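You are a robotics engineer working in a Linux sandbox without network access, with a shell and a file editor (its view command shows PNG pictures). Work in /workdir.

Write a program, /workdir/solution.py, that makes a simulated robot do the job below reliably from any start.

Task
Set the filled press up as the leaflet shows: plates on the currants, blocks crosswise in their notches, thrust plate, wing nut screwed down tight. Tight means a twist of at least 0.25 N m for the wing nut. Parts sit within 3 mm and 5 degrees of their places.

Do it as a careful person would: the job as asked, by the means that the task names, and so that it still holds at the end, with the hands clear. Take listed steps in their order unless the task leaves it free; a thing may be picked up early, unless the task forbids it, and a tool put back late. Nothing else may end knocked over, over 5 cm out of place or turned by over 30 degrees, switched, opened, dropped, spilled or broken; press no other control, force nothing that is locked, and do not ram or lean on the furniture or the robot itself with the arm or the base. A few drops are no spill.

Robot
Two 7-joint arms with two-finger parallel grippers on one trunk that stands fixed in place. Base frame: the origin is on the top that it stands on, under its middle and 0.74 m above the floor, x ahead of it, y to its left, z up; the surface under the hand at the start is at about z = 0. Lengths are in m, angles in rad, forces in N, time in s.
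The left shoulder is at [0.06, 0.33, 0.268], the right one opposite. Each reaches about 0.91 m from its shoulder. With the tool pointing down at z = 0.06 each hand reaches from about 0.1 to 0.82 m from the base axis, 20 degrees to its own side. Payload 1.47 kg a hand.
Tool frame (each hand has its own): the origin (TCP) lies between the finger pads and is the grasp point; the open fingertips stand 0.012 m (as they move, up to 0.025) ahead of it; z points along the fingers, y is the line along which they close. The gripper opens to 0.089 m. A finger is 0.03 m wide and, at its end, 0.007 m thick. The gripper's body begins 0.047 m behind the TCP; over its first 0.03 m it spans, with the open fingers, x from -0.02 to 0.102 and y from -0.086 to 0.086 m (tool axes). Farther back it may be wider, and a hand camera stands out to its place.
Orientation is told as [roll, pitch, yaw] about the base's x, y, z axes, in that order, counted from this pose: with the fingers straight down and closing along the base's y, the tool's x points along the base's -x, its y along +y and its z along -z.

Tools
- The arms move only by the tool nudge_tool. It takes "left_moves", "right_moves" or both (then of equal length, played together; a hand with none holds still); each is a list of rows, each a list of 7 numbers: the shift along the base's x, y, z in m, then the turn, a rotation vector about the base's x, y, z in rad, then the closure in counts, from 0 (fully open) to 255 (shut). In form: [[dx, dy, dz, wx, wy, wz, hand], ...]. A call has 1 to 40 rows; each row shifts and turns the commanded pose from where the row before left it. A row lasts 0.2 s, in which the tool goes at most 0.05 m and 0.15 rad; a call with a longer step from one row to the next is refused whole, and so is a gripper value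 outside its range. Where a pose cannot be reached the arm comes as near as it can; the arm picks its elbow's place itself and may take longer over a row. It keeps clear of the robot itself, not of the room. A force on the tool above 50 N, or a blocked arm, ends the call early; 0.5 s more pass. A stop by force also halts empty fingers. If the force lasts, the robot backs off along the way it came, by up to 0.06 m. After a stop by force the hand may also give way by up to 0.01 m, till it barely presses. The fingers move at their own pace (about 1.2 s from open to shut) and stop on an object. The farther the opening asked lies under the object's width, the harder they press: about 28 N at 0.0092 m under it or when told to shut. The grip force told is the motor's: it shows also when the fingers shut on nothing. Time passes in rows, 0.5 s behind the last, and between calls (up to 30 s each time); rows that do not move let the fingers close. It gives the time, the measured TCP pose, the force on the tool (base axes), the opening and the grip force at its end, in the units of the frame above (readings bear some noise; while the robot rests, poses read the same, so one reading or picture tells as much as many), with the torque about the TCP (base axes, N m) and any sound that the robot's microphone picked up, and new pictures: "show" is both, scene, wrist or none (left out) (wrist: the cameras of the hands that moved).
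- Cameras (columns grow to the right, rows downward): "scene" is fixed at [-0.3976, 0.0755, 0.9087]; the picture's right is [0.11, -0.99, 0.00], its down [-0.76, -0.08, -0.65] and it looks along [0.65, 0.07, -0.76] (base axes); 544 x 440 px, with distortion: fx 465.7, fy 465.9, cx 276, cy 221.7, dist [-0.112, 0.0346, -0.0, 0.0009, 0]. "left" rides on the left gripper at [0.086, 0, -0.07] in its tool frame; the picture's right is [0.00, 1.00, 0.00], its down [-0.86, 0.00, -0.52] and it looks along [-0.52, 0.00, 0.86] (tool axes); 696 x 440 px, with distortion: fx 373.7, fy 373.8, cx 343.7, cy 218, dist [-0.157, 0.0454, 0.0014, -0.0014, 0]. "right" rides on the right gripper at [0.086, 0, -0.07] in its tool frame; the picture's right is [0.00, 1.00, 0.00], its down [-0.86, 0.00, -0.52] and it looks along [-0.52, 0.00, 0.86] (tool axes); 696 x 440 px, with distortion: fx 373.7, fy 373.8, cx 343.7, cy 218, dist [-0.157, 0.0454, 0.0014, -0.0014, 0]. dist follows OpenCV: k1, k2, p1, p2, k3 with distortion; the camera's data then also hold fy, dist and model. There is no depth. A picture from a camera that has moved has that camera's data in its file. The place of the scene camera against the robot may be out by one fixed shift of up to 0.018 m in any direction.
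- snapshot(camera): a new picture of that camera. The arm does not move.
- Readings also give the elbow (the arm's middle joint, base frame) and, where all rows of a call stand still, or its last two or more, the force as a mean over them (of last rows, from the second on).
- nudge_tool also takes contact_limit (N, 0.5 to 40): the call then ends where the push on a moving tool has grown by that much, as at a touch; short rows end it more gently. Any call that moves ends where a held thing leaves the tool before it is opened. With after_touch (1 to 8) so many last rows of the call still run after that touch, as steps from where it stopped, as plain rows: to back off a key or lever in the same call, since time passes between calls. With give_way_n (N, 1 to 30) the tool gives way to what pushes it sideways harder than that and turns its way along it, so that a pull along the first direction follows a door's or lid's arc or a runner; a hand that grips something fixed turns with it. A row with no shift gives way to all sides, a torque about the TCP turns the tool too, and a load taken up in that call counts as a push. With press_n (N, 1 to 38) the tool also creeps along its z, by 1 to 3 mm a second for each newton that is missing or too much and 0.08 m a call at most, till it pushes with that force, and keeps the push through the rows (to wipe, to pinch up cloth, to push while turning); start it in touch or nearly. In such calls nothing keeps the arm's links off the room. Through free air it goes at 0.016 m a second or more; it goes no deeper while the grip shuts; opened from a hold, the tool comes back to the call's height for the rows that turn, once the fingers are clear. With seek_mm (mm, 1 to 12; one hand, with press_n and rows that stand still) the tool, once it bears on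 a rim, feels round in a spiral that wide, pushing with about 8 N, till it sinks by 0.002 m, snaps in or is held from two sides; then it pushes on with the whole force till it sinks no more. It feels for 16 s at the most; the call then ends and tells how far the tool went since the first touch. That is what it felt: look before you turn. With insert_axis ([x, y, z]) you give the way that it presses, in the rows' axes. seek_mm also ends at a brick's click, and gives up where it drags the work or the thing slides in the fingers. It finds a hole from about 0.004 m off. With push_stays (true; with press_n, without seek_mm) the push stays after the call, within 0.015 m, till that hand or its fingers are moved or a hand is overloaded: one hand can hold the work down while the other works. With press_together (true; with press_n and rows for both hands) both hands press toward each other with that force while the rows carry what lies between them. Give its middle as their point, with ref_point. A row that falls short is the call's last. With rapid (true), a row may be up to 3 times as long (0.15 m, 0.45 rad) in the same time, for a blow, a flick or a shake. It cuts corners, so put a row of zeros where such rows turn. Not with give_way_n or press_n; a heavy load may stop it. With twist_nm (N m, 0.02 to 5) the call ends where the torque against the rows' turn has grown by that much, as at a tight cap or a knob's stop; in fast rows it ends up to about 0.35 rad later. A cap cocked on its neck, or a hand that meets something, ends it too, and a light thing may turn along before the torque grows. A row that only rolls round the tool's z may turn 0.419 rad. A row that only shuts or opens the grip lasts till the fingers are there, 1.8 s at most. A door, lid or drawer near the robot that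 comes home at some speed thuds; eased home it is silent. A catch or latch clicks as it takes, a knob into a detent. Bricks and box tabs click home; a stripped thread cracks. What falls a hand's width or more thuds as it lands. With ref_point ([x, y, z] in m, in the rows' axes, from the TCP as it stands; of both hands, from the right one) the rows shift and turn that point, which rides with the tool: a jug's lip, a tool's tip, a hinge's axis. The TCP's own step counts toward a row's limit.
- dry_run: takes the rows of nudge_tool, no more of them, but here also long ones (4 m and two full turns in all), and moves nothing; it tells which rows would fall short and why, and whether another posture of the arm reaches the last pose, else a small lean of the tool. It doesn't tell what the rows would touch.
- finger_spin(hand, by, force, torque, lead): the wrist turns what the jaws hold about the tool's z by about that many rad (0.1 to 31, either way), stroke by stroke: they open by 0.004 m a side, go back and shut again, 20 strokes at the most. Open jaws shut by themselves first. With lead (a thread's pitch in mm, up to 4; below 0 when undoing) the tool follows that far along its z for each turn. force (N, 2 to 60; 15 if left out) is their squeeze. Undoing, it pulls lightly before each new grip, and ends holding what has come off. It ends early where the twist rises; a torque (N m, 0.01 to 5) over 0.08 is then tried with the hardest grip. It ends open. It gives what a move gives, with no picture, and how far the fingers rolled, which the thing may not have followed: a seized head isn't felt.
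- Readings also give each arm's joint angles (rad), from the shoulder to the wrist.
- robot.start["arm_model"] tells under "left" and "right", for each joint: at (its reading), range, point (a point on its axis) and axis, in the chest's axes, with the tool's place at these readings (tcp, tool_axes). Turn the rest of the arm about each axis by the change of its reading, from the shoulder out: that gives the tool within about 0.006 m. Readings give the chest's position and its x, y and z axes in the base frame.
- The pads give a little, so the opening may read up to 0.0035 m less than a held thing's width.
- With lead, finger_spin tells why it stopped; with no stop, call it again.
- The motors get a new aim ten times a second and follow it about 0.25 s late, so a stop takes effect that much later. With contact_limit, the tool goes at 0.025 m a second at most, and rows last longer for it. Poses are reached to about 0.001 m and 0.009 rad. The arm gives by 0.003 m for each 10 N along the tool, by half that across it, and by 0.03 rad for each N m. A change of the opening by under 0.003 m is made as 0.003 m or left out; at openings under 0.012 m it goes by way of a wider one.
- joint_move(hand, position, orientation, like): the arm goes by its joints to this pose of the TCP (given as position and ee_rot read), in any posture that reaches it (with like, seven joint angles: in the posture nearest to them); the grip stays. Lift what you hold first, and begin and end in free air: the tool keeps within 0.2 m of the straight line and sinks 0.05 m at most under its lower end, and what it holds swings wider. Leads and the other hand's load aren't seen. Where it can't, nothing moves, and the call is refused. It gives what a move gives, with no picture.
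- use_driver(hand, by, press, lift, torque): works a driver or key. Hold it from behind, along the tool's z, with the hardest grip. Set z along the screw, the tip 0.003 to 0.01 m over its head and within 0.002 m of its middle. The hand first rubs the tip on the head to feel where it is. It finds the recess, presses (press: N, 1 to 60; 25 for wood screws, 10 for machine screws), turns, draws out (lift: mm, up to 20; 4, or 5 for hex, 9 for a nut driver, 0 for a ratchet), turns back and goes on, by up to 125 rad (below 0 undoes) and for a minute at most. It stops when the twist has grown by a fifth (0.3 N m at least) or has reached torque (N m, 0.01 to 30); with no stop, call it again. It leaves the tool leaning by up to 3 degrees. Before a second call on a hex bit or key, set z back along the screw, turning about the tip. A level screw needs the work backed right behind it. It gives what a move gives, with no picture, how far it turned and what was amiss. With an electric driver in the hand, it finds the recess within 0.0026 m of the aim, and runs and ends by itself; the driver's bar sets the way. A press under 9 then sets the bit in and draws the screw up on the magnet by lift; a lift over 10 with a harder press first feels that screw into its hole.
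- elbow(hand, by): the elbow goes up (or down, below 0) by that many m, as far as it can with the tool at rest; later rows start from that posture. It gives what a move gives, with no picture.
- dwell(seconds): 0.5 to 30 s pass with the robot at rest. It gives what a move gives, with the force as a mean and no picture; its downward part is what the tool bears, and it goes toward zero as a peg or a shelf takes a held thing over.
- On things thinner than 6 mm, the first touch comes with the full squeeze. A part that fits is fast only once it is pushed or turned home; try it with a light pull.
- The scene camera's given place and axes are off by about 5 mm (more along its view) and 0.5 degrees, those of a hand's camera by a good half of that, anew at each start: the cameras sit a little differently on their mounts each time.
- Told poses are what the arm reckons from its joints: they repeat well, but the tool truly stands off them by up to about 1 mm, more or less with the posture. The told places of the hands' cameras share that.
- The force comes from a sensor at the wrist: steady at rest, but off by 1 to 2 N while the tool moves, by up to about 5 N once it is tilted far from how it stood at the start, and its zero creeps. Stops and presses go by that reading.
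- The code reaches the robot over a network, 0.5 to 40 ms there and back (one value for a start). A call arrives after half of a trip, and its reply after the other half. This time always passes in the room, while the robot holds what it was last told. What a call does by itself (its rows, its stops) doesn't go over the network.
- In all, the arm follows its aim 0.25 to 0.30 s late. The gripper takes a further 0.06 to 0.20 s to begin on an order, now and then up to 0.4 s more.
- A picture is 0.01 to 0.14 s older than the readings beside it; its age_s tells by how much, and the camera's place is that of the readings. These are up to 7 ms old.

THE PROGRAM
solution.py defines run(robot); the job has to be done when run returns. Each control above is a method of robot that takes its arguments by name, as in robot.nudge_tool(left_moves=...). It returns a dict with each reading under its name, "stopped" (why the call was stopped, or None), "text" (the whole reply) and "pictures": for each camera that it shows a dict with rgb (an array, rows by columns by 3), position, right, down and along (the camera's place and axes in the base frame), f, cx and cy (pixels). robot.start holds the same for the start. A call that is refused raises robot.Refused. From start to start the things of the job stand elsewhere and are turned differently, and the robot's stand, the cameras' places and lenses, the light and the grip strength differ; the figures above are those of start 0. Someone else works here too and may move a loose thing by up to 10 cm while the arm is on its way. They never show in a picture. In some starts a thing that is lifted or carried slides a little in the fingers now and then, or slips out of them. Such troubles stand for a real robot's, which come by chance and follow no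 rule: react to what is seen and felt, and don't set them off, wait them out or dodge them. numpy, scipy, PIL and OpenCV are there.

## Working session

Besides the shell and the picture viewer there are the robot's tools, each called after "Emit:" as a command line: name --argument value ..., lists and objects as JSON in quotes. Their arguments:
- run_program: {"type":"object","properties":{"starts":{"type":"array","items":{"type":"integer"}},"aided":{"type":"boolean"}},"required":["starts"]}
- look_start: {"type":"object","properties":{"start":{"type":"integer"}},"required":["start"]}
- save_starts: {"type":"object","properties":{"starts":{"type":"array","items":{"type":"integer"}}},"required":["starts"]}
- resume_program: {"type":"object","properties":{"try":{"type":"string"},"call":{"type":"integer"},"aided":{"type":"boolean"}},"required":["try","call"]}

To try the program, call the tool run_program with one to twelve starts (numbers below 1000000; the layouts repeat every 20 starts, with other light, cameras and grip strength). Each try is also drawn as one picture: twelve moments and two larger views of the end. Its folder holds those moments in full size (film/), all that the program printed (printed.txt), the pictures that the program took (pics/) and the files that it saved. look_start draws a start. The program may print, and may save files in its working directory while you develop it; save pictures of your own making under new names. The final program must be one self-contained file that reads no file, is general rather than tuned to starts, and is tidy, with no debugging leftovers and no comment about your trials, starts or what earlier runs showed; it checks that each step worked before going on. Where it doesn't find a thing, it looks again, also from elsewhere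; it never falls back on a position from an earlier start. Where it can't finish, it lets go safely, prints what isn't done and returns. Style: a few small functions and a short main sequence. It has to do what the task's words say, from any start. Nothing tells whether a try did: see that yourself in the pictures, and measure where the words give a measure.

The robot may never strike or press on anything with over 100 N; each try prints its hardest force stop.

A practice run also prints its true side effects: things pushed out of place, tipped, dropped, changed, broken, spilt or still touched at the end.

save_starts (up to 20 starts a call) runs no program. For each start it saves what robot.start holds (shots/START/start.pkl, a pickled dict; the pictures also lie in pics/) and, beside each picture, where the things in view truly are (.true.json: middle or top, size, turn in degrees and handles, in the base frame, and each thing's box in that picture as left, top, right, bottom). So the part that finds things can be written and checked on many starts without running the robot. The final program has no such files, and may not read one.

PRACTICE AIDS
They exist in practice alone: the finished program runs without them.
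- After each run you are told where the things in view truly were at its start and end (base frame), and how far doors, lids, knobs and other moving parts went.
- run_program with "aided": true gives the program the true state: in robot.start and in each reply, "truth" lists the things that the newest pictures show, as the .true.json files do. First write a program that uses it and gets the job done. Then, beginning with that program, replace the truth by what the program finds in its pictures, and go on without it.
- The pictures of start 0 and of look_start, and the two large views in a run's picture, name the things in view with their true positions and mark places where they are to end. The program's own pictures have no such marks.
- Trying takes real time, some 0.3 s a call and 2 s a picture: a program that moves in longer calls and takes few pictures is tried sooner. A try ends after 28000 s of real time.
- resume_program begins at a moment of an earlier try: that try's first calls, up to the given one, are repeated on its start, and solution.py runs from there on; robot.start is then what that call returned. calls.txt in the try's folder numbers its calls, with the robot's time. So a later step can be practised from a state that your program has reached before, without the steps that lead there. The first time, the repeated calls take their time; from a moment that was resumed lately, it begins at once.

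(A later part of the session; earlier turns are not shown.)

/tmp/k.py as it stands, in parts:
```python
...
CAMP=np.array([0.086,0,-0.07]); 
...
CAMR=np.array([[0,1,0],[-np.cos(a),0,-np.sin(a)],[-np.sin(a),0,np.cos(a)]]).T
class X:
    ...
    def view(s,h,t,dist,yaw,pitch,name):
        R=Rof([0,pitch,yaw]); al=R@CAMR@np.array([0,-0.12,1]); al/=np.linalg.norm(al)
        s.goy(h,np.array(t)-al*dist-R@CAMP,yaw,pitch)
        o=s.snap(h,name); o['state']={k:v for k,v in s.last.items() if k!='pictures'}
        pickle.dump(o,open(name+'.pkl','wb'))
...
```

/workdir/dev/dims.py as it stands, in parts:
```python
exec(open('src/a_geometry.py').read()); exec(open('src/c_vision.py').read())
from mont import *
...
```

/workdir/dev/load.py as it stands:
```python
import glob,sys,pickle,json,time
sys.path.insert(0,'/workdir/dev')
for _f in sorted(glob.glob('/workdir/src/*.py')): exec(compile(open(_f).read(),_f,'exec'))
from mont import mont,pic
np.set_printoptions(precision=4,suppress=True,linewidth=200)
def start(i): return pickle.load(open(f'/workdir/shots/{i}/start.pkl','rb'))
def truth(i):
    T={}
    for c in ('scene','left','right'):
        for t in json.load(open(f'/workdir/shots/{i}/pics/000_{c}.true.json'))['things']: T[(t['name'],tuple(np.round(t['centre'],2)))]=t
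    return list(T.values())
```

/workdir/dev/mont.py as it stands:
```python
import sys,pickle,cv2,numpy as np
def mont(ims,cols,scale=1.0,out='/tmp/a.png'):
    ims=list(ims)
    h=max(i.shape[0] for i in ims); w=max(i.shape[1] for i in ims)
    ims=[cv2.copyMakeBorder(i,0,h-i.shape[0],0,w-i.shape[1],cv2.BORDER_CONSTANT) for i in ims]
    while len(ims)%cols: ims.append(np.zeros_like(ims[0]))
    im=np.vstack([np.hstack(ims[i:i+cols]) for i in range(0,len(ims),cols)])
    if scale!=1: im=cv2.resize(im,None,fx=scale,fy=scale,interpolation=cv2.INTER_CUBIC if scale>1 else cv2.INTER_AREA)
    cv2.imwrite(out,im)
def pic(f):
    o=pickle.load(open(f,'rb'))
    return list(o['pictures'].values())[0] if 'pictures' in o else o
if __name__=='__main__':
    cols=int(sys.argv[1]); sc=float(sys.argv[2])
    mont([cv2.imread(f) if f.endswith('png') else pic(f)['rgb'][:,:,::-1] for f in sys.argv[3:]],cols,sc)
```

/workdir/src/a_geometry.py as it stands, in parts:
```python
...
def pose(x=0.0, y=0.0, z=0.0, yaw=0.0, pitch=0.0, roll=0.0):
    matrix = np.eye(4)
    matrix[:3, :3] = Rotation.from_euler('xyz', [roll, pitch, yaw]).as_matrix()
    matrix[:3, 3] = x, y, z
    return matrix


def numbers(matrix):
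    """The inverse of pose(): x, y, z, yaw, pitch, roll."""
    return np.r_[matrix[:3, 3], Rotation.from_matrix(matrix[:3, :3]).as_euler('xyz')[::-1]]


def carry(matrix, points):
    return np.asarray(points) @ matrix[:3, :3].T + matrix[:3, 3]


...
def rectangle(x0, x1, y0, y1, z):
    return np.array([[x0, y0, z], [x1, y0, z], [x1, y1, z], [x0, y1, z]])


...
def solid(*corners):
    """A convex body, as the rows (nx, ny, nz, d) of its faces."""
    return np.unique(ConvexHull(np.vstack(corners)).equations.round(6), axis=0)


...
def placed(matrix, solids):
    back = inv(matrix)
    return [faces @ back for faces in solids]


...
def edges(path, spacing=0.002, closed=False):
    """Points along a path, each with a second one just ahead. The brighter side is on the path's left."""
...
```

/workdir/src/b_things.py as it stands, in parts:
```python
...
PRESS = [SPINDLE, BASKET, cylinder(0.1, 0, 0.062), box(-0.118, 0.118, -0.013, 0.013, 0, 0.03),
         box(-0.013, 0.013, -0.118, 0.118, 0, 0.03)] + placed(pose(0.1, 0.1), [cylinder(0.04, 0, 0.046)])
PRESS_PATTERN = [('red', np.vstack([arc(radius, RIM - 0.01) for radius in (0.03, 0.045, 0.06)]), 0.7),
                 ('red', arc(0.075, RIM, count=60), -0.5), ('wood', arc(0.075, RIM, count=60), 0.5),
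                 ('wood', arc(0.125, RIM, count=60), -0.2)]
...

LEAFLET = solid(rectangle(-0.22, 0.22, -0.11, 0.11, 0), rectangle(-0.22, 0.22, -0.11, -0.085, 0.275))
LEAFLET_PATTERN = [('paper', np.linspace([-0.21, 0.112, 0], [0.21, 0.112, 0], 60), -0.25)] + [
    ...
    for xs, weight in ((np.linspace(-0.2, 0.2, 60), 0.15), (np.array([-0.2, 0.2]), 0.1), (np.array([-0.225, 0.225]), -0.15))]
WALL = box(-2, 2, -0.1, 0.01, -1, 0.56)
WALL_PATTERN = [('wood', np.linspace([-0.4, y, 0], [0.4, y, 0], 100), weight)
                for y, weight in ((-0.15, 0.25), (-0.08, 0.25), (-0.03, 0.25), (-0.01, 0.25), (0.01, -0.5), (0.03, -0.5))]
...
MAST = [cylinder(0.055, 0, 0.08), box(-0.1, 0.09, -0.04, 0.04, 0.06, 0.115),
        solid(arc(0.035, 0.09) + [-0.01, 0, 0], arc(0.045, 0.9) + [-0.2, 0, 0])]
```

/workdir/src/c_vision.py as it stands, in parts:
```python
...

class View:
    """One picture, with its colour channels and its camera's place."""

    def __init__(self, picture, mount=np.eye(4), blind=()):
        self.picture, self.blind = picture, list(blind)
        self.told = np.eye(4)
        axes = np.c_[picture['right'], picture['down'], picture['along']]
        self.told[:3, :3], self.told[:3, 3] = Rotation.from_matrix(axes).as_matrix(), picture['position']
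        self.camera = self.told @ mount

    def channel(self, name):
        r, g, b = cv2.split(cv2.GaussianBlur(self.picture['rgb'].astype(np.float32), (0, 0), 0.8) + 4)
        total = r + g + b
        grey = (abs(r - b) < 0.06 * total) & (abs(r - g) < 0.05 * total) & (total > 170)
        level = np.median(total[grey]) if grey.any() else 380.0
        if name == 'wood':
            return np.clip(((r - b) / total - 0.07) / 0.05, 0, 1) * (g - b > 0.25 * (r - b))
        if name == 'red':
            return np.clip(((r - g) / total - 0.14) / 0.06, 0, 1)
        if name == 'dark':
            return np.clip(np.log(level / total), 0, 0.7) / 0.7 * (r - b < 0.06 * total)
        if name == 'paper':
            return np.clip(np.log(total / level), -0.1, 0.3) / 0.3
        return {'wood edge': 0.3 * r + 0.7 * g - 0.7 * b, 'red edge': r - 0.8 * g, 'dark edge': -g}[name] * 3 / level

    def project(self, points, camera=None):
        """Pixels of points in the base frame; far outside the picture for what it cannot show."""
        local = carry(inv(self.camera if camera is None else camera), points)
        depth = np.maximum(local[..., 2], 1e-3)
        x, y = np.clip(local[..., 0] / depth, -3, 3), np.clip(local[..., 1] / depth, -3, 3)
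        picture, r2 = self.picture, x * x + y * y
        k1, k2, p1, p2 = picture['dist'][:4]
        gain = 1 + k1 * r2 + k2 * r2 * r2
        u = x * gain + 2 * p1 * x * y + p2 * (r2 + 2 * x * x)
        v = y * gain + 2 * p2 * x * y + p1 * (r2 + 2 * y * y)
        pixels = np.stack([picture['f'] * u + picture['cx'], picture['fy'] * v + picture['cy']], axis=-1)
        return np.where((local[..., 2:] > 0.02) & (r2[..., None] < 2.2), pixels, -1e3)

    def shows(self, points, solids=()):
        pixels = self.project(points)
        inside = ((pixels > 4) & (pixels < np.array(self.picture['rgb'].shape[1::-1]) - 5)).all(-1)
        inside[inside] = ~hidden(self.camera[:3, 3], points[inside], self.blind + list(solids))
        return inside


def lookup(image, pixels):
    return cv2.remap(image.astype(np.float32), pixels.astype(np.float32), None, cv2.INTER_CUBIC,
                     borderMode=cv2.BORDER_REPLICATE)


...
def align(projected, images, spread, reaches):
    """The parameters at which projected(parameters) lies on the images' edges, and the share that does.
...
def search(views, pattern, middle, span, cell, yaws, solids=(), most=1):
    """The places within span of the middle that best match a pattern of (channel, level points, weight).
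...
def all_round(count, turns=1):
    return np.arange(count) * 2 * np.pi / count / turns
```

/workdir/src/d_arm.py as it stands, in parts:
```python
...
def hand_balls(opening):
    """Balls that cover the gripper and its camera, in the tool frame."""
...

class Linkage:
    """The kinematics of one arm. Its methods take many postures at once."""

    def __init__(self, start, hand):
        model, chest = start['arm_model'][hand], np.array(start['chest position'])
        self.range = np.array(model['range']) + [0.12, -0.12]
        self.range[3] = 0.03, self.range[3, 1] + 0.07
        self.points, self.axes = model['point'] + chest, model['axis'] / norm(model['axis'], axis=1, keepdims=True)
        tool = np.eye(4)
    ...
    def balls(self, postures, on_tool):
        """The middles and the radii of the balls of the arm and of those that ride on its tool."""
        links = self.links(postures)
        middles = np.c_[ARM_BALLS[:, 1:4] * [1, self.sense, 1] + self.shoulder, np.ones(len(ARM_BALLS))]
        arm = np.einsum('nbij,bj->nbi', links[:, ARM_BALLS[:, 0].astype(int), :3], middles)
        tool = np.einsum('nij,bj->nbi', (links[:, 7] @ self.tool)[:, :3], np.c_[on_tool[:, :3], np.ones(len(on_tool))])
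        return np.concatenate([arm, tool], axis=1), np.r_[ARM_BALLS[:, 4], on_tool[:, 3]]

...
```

View /tmp/a.png

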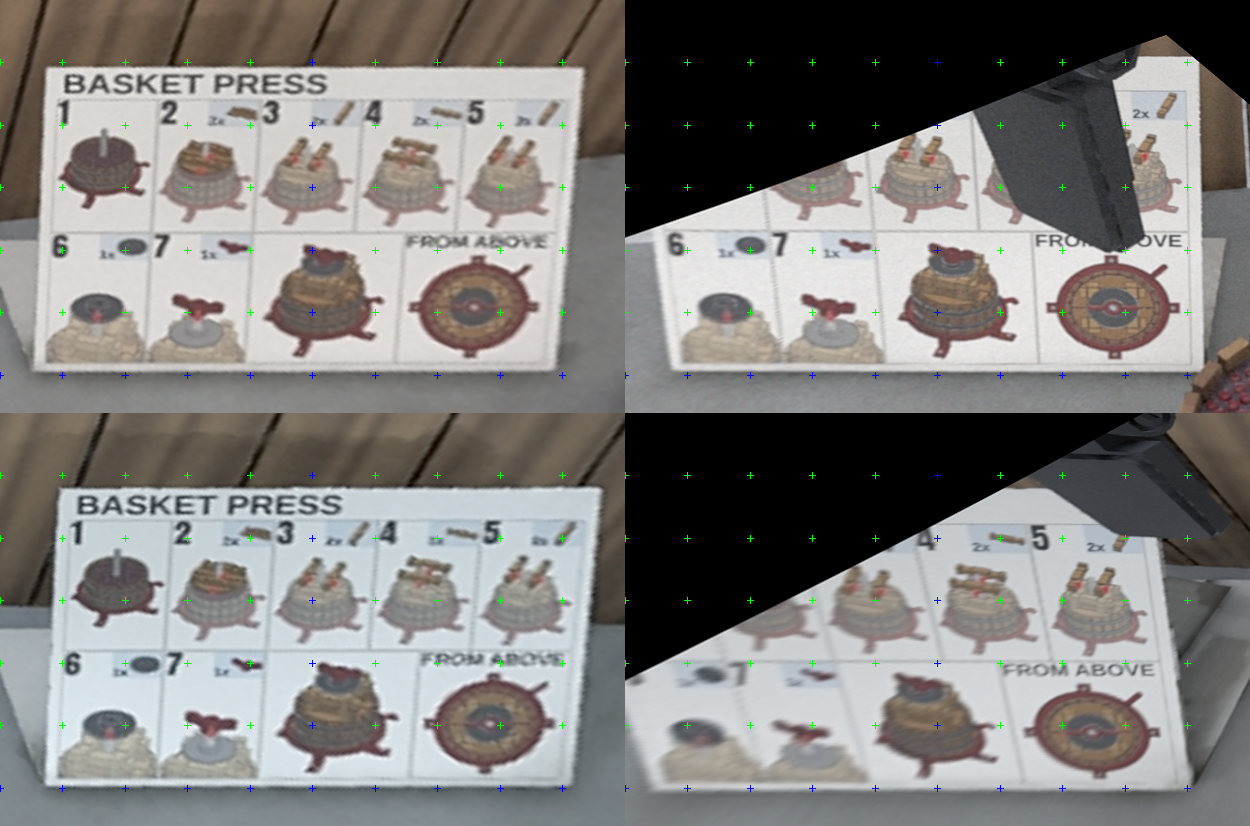

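```bash
cd /workdir && python3 - <<'E'
import re
p='src/b_things.py'; s=open(p).read()
a=s.index("LEAFLET = solid"); b=s.index("WALL = box")
s=s[:a]+'''LEAFLET = solid(rectangle(-0.225, 0.225, -0.11, 0.112, 0), rectangle(-0.225, 0.225, -0.11, -0.08, 0.27))
LEAFLET_PATTERN = [('paper', np.linspace([x0, 0.097 - 0.727 * z, z], [x1, 0.097 - 0.727 * z, z], 30), weight)
                   for x0, x1, z, weight in (
                       (-0.2, 0.2, 0.115, 0.4), (-0.2, -0.03, 0.235, 0.15), (-0.2, 0.2, -0.02, -0.15),
                       (-0.075, -0.06, 0.055, 0.15), (0.05, 0.065, 0.055, 0.15), (0.11, 0.14, 0.055, 0.15),
                       (-0.17, -0.11, 0.055, -0.3), (-0.035, 0.015, 0.055, -0.3), (0.145, 0.185, 0.165, -0.15),
                       (-0.24, -0.225, 0.115, -0.05), (0.225, 0.24, 0.115, -0.05))]
'''+s[b:]
open(p,'w').write(s)
p='src/c_vision.py'; s=open(p).read()
s=s.replace('''    """One picture, with its colour channels and its camera's place."""

    def __init__(self, picture, mount=np.eye(4), blind=()):
        self.picture, self.blind = picture, list(blind)
''','''    """One picture, with its camera's place and with what the robot hides in it (solids and balls)."""

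    def __init__(self, picture, mount=np.eye(4), blind=(), balls=()):
        self.picture, self.blind, self.channels = picture, list(blind), {}
''')
s=s.replace('''        self.camera = self.told @ mount

    def channel(self, name):
        r, g, b''','''        self.camera = self.told @ mount
        self.free = np.zeros(picture['rgb'].shape[:2], np.uint8)
        self.free[5:-5, 5:-5] = 1
        for *middle, radius in balls:
            pixels = self.project(middle + (radius + 0.01) * ROUND_BALL)
            if (pixels > -1e3).all(1).any():
                cv2.fillConvexPoly(self.free, cv2.convexHull(pixels[pixels[:, 0] > -1e3].astype(np.int32)), 0)

    def channel(self, name):
        if name not in self.channels:
            self.channels[name] = self.filtered(name).astype(np.float32)
        return self.channels[name]

    def filtered(self, name):
        r, g, b''')
s=s.replace("level = np.median(total[grey]) if","level = np.percentile(total[grey], 40) if")
s=s.replace("(total > 170)\n","(total > 170) & (self.free > 0)\n")
s=s.replace('''        pixels = self.project(points)
        inside = ((pixels > 4) & (pixels < np.array(self.picture['rgb'].shape[1::-1]) - 5)).all(-1)
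''','''        column, row = np.clip(self.project(points), 0, np.array(self.free.shape[::-1]) - 1).astype(int).T
        inside = self.free[row, column] > 0
''')
s=s.replace("class View:","ROUND_BALL = np.vstack([arc(np.cos(rise), np.sin(rise), count=11) for rise in np.linspace(-1.3, 1.3, 6)])\n\n\nclass View:")
open(p,'w').write(s)
p='src/d_arm.py'; s=open(p).read()
s=s.replace('''class Linkage:''','''def finger_solids(opening):
    """What the fingers hide from the hand's camera, in the tool frame."""
    half, tip = opening / 2, 0.027 - 1.8 * opening ** 2
    finger = [box(-0.0165, 0.0165, half, half + 0.014, tip - 0.055, tip),
              solid(rectangle(-0.019, 0.019, half + 0.006, half + 0.022, tip - 0.036),
                    rectangle(-0.019, 0.019, 0.01, 0.048 + 0.8 * half, -0.05))]
    return finger + placed(HALF_TURN, finger)


class Linkage:''')
open(p,'w').write(s)
E
cat >> dev/load.py <<'E'
def startviews(s):
    B={}
    for h in ('left','right'):
        c,r=Linkage(s,h).balls(np.array([s[h+'_joint angles']]),hand_balls(0.089)); B[h]=np.c_[c[0],r]
    V=[View(s['pictures']['scene'],balls=np.vstack(list(B.values())))]
    for h,o in (('left','right'),('right','left')):
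        V.append(View(s['pictures'][h],blind=placed(pose(*s[h+'_position'],*s[h+'_ee_rot'][::-1])@DOWN,finger_solids(0.089)),balls=np.vstack([B[h][:12],B[o]])))
    return V
def shade(V):
    im=V.picture['rgb'][:,:,::-1].copy(); h,w=im.shape[:2]; p=V.picture
    uv=np.stack(np.meshgrid(np.arange(w),np.arange(h)),-1).reshape(-1,1,2).astype(float)
    n=cv2.undistortPoints(uv,np.array([[p['f'],0,p['cx']],[0,p['fy'],p['cy']],[0,0,1]]),p['dist']).reshape(-1,2)
    m=~V.shows(carry(V.camera,np.c_[n,np.ones(len(n))]*0.3)).reshape(h,w)
    im[m,1]=np.minimum(255,im[m,1].astype(int)+50); return im
E
cat > /tmp/t.py <<'E'
exec(open('/workdir/dev/load.py').read())
ims=[]
for i in range(20):
    s=start(i); t0=time.time(); V=startviews(s)
    sp,P=search(V,PRESS_PATTERN,(0.4,0),0.55,0.005,[0],MAST)[0]
    (sl,L),*rest=search(V,LEAFLET_PATTERN,(0.5,0),0.75,0.008,all_round(90),MAST+placed(P,PRESS),most=30)
    s2=max([a for a,b in rest if norm((b-L)[:2,3])>0.1]+[0])
    sw,W=search(V,WALL_PATTERN,(0.4,0),1.0,0.01,all_round(120),MAST+placed(P,PRESS)+placed(L,[LEAFLET]))[0]
    tp=P@pose(yaw=np.pi if i in (4,7,17,18) else np.radians(-135))
    print(i,'%.1fs'%(time.time()-t0),'press %.2f'%sp,'leaflet %.2f %.2f'%(sl,s2),numbers(inv(tp)@L)[[0,1,3]].round(3),'wall %.2f'%sw,numbers(inv(W)@tp)[[1,3]].round(3))
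    if i in (7,8): ims+=[shade(v) for v in V]
for f,w in (('held',0.0202),('pre',None),('at',None)):
    o=pickle.load(open(f'runs/005_start11/{f}.pkl','rb')); p=pic(f'runs/005_start11/{f}.pkl'); v=View(p)
    from base import CAMP,CAMR
    C=np.eye(4); C[:3,:3]=CAMR; C[:3,3]=CAMP
    v.blind=placed(v.told@inv(C),finger_solids(w or 0.047)); v.camera=v.told@pose(0.0008,-0.001,0.003); ims.append(shade(v))
mont(ims,3,0.8)
E
python3 /tmp/t.py
```

```text
0 2.5s press 0.61 leaflet 1.06 0.75 [-0.245  0.262  3.124] wall 0.70 [ 0.431 -3.142]
1 2.6s press 0.54 leaflet 1.14 0.79 [-0.216  0.267 -3.019] wall 0.54 [ 0.428 -3.142]
2 3.1s press 0.53 leaflet 1.17 0.70 [-0.284  0.255 -3.089] wall 0.74 [ 0.428 -3.089]
3 2.6s press 0.55 leaflet 1.11 0.80 [-0.361  0.269  3.054] wall 0.92 [-1.068  0.   ]
4 3.2s press 0.60 leaflet 1.15 0.73 [-0.266  0.272 -3.142] wall 0.61 [ 0.424 -3.037]
5 2.7s press 0.65 leaflet 1.29 0.74 [-0.363  0.255  3.054] wall 0.85 [ 0.421 -3.142]
6 3.0s press 0.78 leaflet 1.22 0.64 [-0.38   0.227  3.054] wall 0.94 [ 0.435 -3.142]
7 2.4s press 0.59 leaflet 1.20 0.72 [-0.25   0.304  3.072] wall 0.39 [ 0.678 -0.262]
8 2.2s press 0.61 leaflet 1.25 0.78 [-0.253  0.297 -3.089] wall 0.53 [ 0.431 -3.142]
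9 2.9s press 0.68 leaflet 1.26 0.84 [-0.291  0.27   3.124] wall 0.89 [ 0.431 -3.142]
10 3.2s press 0.57 leaflet 1.22 0.81 [-0.187  0.272  3.124] wall 0.70 [ 0.428 -3.142]
11 2.2s press 0.66 leaflet 1.21 0.79 [-0.258  0.267  2.915] wall 0.86 [ 0.435 -3.142]
12 2.5s press 0.66 leaflet 1.19 0.79 [-0.327  0.284  3.124] wall 0.91 [ 0.428 -3.142]
13 2.3s press 0.67 leaflet 1.21 0.71 [-0.267  0.272  3.054] wall 0.84 [ 0.435 -3.142]
14 2.4s press 0.72 leaflet 1.21 0.82 [-0.357  0.245  3.054] wall 0.91 [ 0.428 -3.142]
15 2.4s press 0.65 leaflet 1.19 0.76 [-0.267  0.284 -3.019] wall 0.89 [ 0.428 -3.142]
16 2.5s press 0.60 leaflet 1.23 0.74 [-0.316  0.254 -3.089] wall 0.73 [ 0.431 -3.089]
17 2.6s press 0.71 leaflet 1.18 0.76 [-0.207  0.28  -3.142] wall 0.59 [-0.96  0.  ]
18 2.9s press 0.81 leaflet 1.17 0.64 [-0.378  0.251 -3.142] wall 0.92 [0.425 3.142]
19 3.2s press 0.72 leaflet 1.14 0.71 [-0.329  0.305  2.985] wall 0.90 [-0.785 -1.047]
```

View /tmp/a.png

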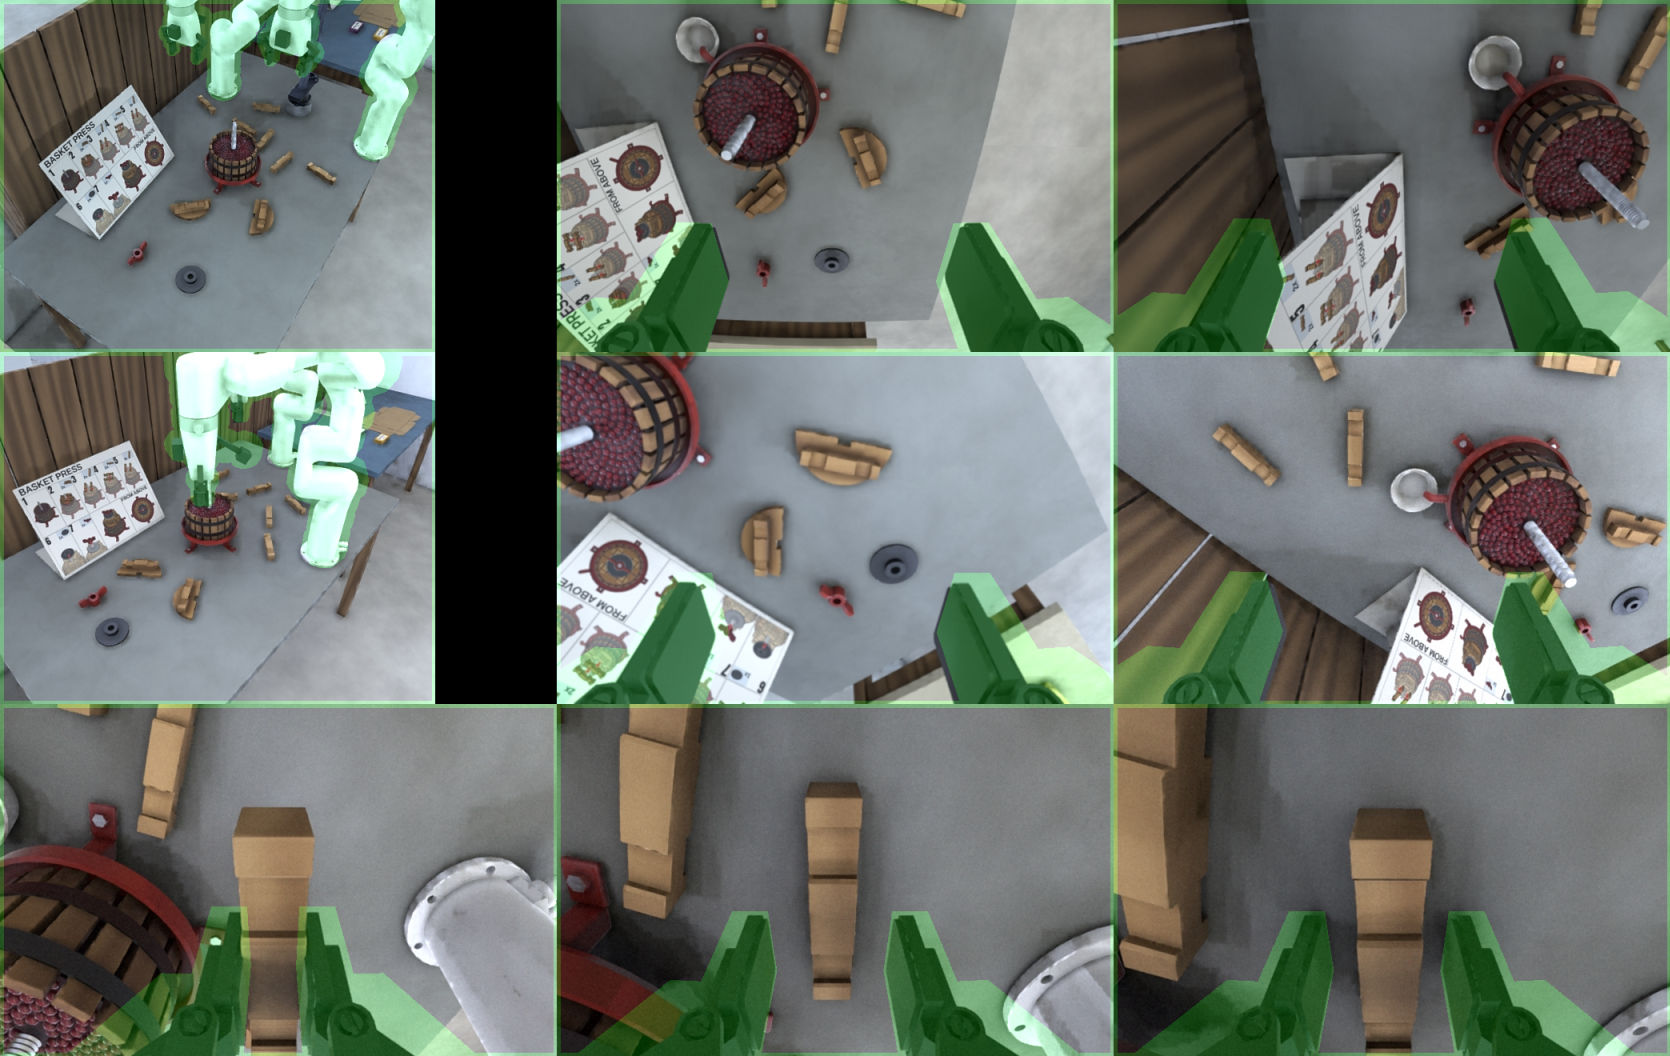

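```bash
cd /workdir && python3 - <<'E'
p='src/c_vision.py'; s=open(p).read()
a=s.index("    def channel(self, name):"); b=s.index("    def project(")
s=s[:a]+'''    def channel(self, name):
        if not self.channels:
            self.channels = colour_channels(self.picture['rgb'], self.free > 0)
        return self.channels[name]

'''+s[b:]
s=s.replace("class View:",'''def colour_channels(rgb, free):
    """How much each pixel looks like each material, and pictures in which each material's top is bright.

    Colours are taken relative to the picture's greys, which are mostly the table.
    """
    smooth = cv2.GaussianBlur(rgb.astype(np.float32), (0, 0), 0.8) + 4
    r, g, b = cv2.split(smooth)
    total = r + g + b
    grey = smooth[(abs(r - b + 0.02 * total) < 0.06 * total) & (abs(r - g) < 0.05 * total) & (total > 170) & free]
    r, g, b = cv2.split(smooth / np.float32(np.percentile(grey, 40, axis=0) if len(grey) > 2000 else 125))
    total = r + g + b
    return {'wood': np.clip(((r - b) / total - 0.07) / 0.05, 0, 1) * (g - b > 0.25 * (r - b)),
            'red': np.clip(((r - g) / total - 0.14) / 0.06, 0, 1),
            'dark': np.clip(np.log(3 / total) / 0.5, 0, 1) * (r - b < 0.06 * total),
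            'paper': np.clip(np.log(total / 3), -0.1, 0.3) / 0.3,
            'wood edge': 0.3 * r + 0.7 * g - 0.7 * b, 'red edge': r - 0.8 * g, 'dark edge': -g}


class View:''')
s=s.replace("cv2.remap(image.astype(np.float32), pixels","cv2.remap(image, pixels")
s+='''

def fit(views, kind, start, spread, solids=(), reaches=(7, 4, 2.5, 2)):
    """The pose near start at which a part's edges lie on those in the views, and the share of them that do."""
    solids = list(solids) + placed(start, kind.solids)
    shown = [(view, kind.edges[view.shows(carry(start, kind.edges[:, 0]), solids)]) for view in views]
    shown = [(view, pairs) for view, pairs in shown if len(pairs) > 0.2 * len(kind.edges)]
    if not shown:
        return start, 0.0
    values, share = align(lambda values: [view.project(carry(start @ pose(*values), pairs)) for view, pairs in shown],
                          [view.channel(kind.colour + ' edge') for view, _ in shown], spread, reaches)
    return start @ pose(*values), share


ON_TABLE = 0.01, 0.01, 1e-6, 0.2       # how uncertain x, y, z and yaw are for a part that was just spotted


def spot(view, kind, solids):
    """The parts of one kind that lie on the table in a view, as (score, pose)."""
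    eye, along = view.camera[:3, 3], view.camera[:3, 2]
    middle, span = eye + along * eye[2] / max(-along[2], 0.6), min(0.5, 1.3 * eye[2])
    yaws = all_round(60 // len(kind.turns), len(kind.turns)) if len(kind.turns) < 3 else [0]
    found = []
    for match, guess in search([view], kind.pattern, middle, span, span / 130, yaws, solids, most=10):
        if match > 0.5:
            tries = [guess] + [guess @ pose(0, -0.006, 0, np.pi)] * (kind is PLATE)
            place, share = max((fit([view], kind, start, ON_TABLE, solids) for start in tries), key=lambda f: f[1])
            found.append((match + share, place, match, share))
    return found
'''
open(p,'w').write(s)
E
cat > /tmp/t.py <<'E'
exec(open('/workdir/dev/load.py').read())
rows=[]
for i in range(20):
    s=start(i); t0=time.time(); V=startviews(s)
    sp,P=search(V,PRESS_PATTERN,(0.4,0),0.55,0.005,[0],MAST)[0]
    sl,L=search(V,LEAFLET_PATTERN,(0.5,0),0.75,0.008,all_round(90),MAST+placed(P,PRESS))[0]
    sw,W=search(V,WALL_PATTERN,L[:2,3],0.7,0.01,numbers(L)[3]+np.radians(np.arange(-30,31,2)),MAST+placed(P,PRESS)+placed(L,[LEAFLET]))[0]
    tp=P@pose(yaw=np.pi if i in (4,7,17,18) else np.radians(-135))
    print(i,'press %.2f'%sp,'leaflet %.2f'%sl,'wall %.2f'%sw,numbers(inv(W)@tp)[[1,3]].round(3))
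    S=MAST+placed(tp,PRESS)+placed(L,[LEAFLET])+placed(W,[WALL]); T=truth(i)
    for j,v in enumerate(V[1:]):
        for k in KINDS:
            t0=time.time()
            for sc,pl,m,sh in spot(v,k,S):
                t=min([t for t in T if t['name']==k.name],key=lambda t:norm(pl[:2,3]-t['centre'][:2]))
                tt=pose(*t['centre'][:2],0,np.radians(t['yaw']))@pose(0,-0.003*(k is PLATE)); d=numbers(inv(tt)@pl); per=2*np.pi/len(k.turns)
                rows.append((i,j,k.name,m,sh,norm(d[:2]),np.degrees((d[3]+per/2)%per-per/2),norm(v.camera[:3,3]-pl[:3,3]),pl[0,3],pl[1,3]))
print(time.time()-t0)
for k in KINDS:
    g=np.array([r[3:] for r in rows if r[2]==k.name and r[5]<0.02]); b=[r for r in rows if r[2]==k.name and r[5]>=0.02]
    print(k.name,len(g),'pct match/share/err/yaw\n',np.percentile(abs(g[:,:4]),[0,10,50,90,100],axis=0).T)
    print(' false',len(b),[(r[0],r[1],round(float(r[3]),2),round(r[4],2)) for r in sorted(b,key=lambda r:-r[3]-r[4])[:8]])
E
python3 /tmp/t.py | sed 's/np.float64//g'
```

```text
0 press 0.67 leaflet 1.06 wall 0.71 [ 0.427 -3.124]
1 press 0.69 leaflet 1.13 wall 0.72 [ 0.436 -3.124]
2 press 0.64 leaflet 1.17 wall 0.70 [ 0.427 -3.089]
3 press 0.61 leaflet 1.11 wall 0.78 [ 0.428 -3.089]
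4 press 0.61 leaflet 1.15 wall 0.59 [ 0.426 -3.037]
5 press 0.64 leaflet 1.29 wall 0.76 [ 0.426 -3.124]
6 press 0.77 leaflet 1.22 wall 0.87 [ 0.432 -3.124]
7 press 0.71 leaflet 1.20 wall 0.64 [0.434 3.142]
8 press 0.73 leaflet 1.25 wall 0.60 [ 0.428 -3.124]
9 press 0.78 leaflet 1.26 wall 0.82 [ 0.435 -3.124]
10 press 0.65 leaflet 1.22 wall 0.74 [ 0.433 -3.124]
11 press 0.66 leaflet 1.21 wall 0.77 [0.433 3.124]
12 press 0.64 leaflet 1.19 wall 0.80 [ 0.435 -3.124]
13 press 0.74 leaflet 1.21 wall 0.79 [ 0.438 -3.124]
14 press 0.77 leaflet 1.21 wall 0.82 [ 0.43  -3.124]
15 press 0.63 leaflet 1.19 wall 0.78 [ 0.429 -3.124]
16 press 0.57 leaflet 1.23 wall 0.71 [ 0.428 -3.124]
17 press 0.74 leaflet 1.18 wall 0.56 [0.425 3.142]
18 press 0.74 leaflet 0.86 wall 0.67 [0.431 3.142]
19 press 0.75 leaflet 1.15 wall 0.72 [ 0.434 -3.124]
0.3699765205383301
pressing plate 63 pct match/share/err/yaw
 [[0.5075 0.5849 0.9152 0.9578 0.985 ]
 [0.2718 0.8301 0.8962 0.9548 0.9712]
 [0.0006 0.0014 0.0038 0.0066 0.0169]
 [0.0179 0.0706 0.2505 0.6189 4.3597]]
 false 39 [(2, 0, 0.78, (0.21)), (8, 0, 0.79, (0.17)), (16, 0, 0.79, (0.17)), (5, 0, 0.73, (0.2)), (19, 0, 0.72, (0.2)), (10, 0, 0.72, (0.18)), (6, 0, 0.51, (0.38)), (4, 0, 0.54, (0.33))]
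press block 79 pct match/share/err/yaw
 [[0.5128 0.6211 0.957  0.989  0.9917]
 [0.3232 0.5508 0.8733 0.9564 0.9867]
 [0.0006 0.0018 0.0043 0.0134 0.0198]
 [0.0009 0.0739 0.266  0.6948 9.4193]]
 false 202 [(10, 1, 0.54, (0.89)), (18, 0, 0.55, (0.83)), (2, 1, 0.57, (0.81)), (18, 0, 0.61, (0.75)), (2, 1, 0.64, (0.71)), (6, 1, 0.6, (0.74)), (2, 1, 0.64, (0.68)), (9, 1, 0.6, (0.7))]
thrust plate 20 pct match/share/err/yaw
 [[ 0.5632  0.6452  0.7852  0.886   0.9259]
 [ 0.5646  0.5921  0.6469  0.8456  0.9125]
 [ 0.0007  0.0015  0.0045  0.0078  0.0088]
 [ 0.2342  1.712   7.97   12.9211 14.7832]]
 false 0 []
wing nut 24 pct match/share/err/yaw
 [[ 0.504   0.5884  0.7121  0.863   0.9037]
 [ 0.4524  0.6821  0.8512  0.9607  0.9881]
 [ 0.0002  0.0018  0.0051  0.0082  0.0198]
 [ 0.0092  0.1492  0.4405  0.7149 11.2686]]
 false 14 [(19, 0, 0.6, (0.5)), (7, 0, 0.58, (0.51)), (9, 0, 0.57, (0.48)), (10, 0, 0.56, (0.44)), (4, 1, 0.51, (0.48)), (13, 1, 0.54, (0.38)), (12, 1, 0.53, (0.37)), (3, 0, 0.52, (0.36))]
```

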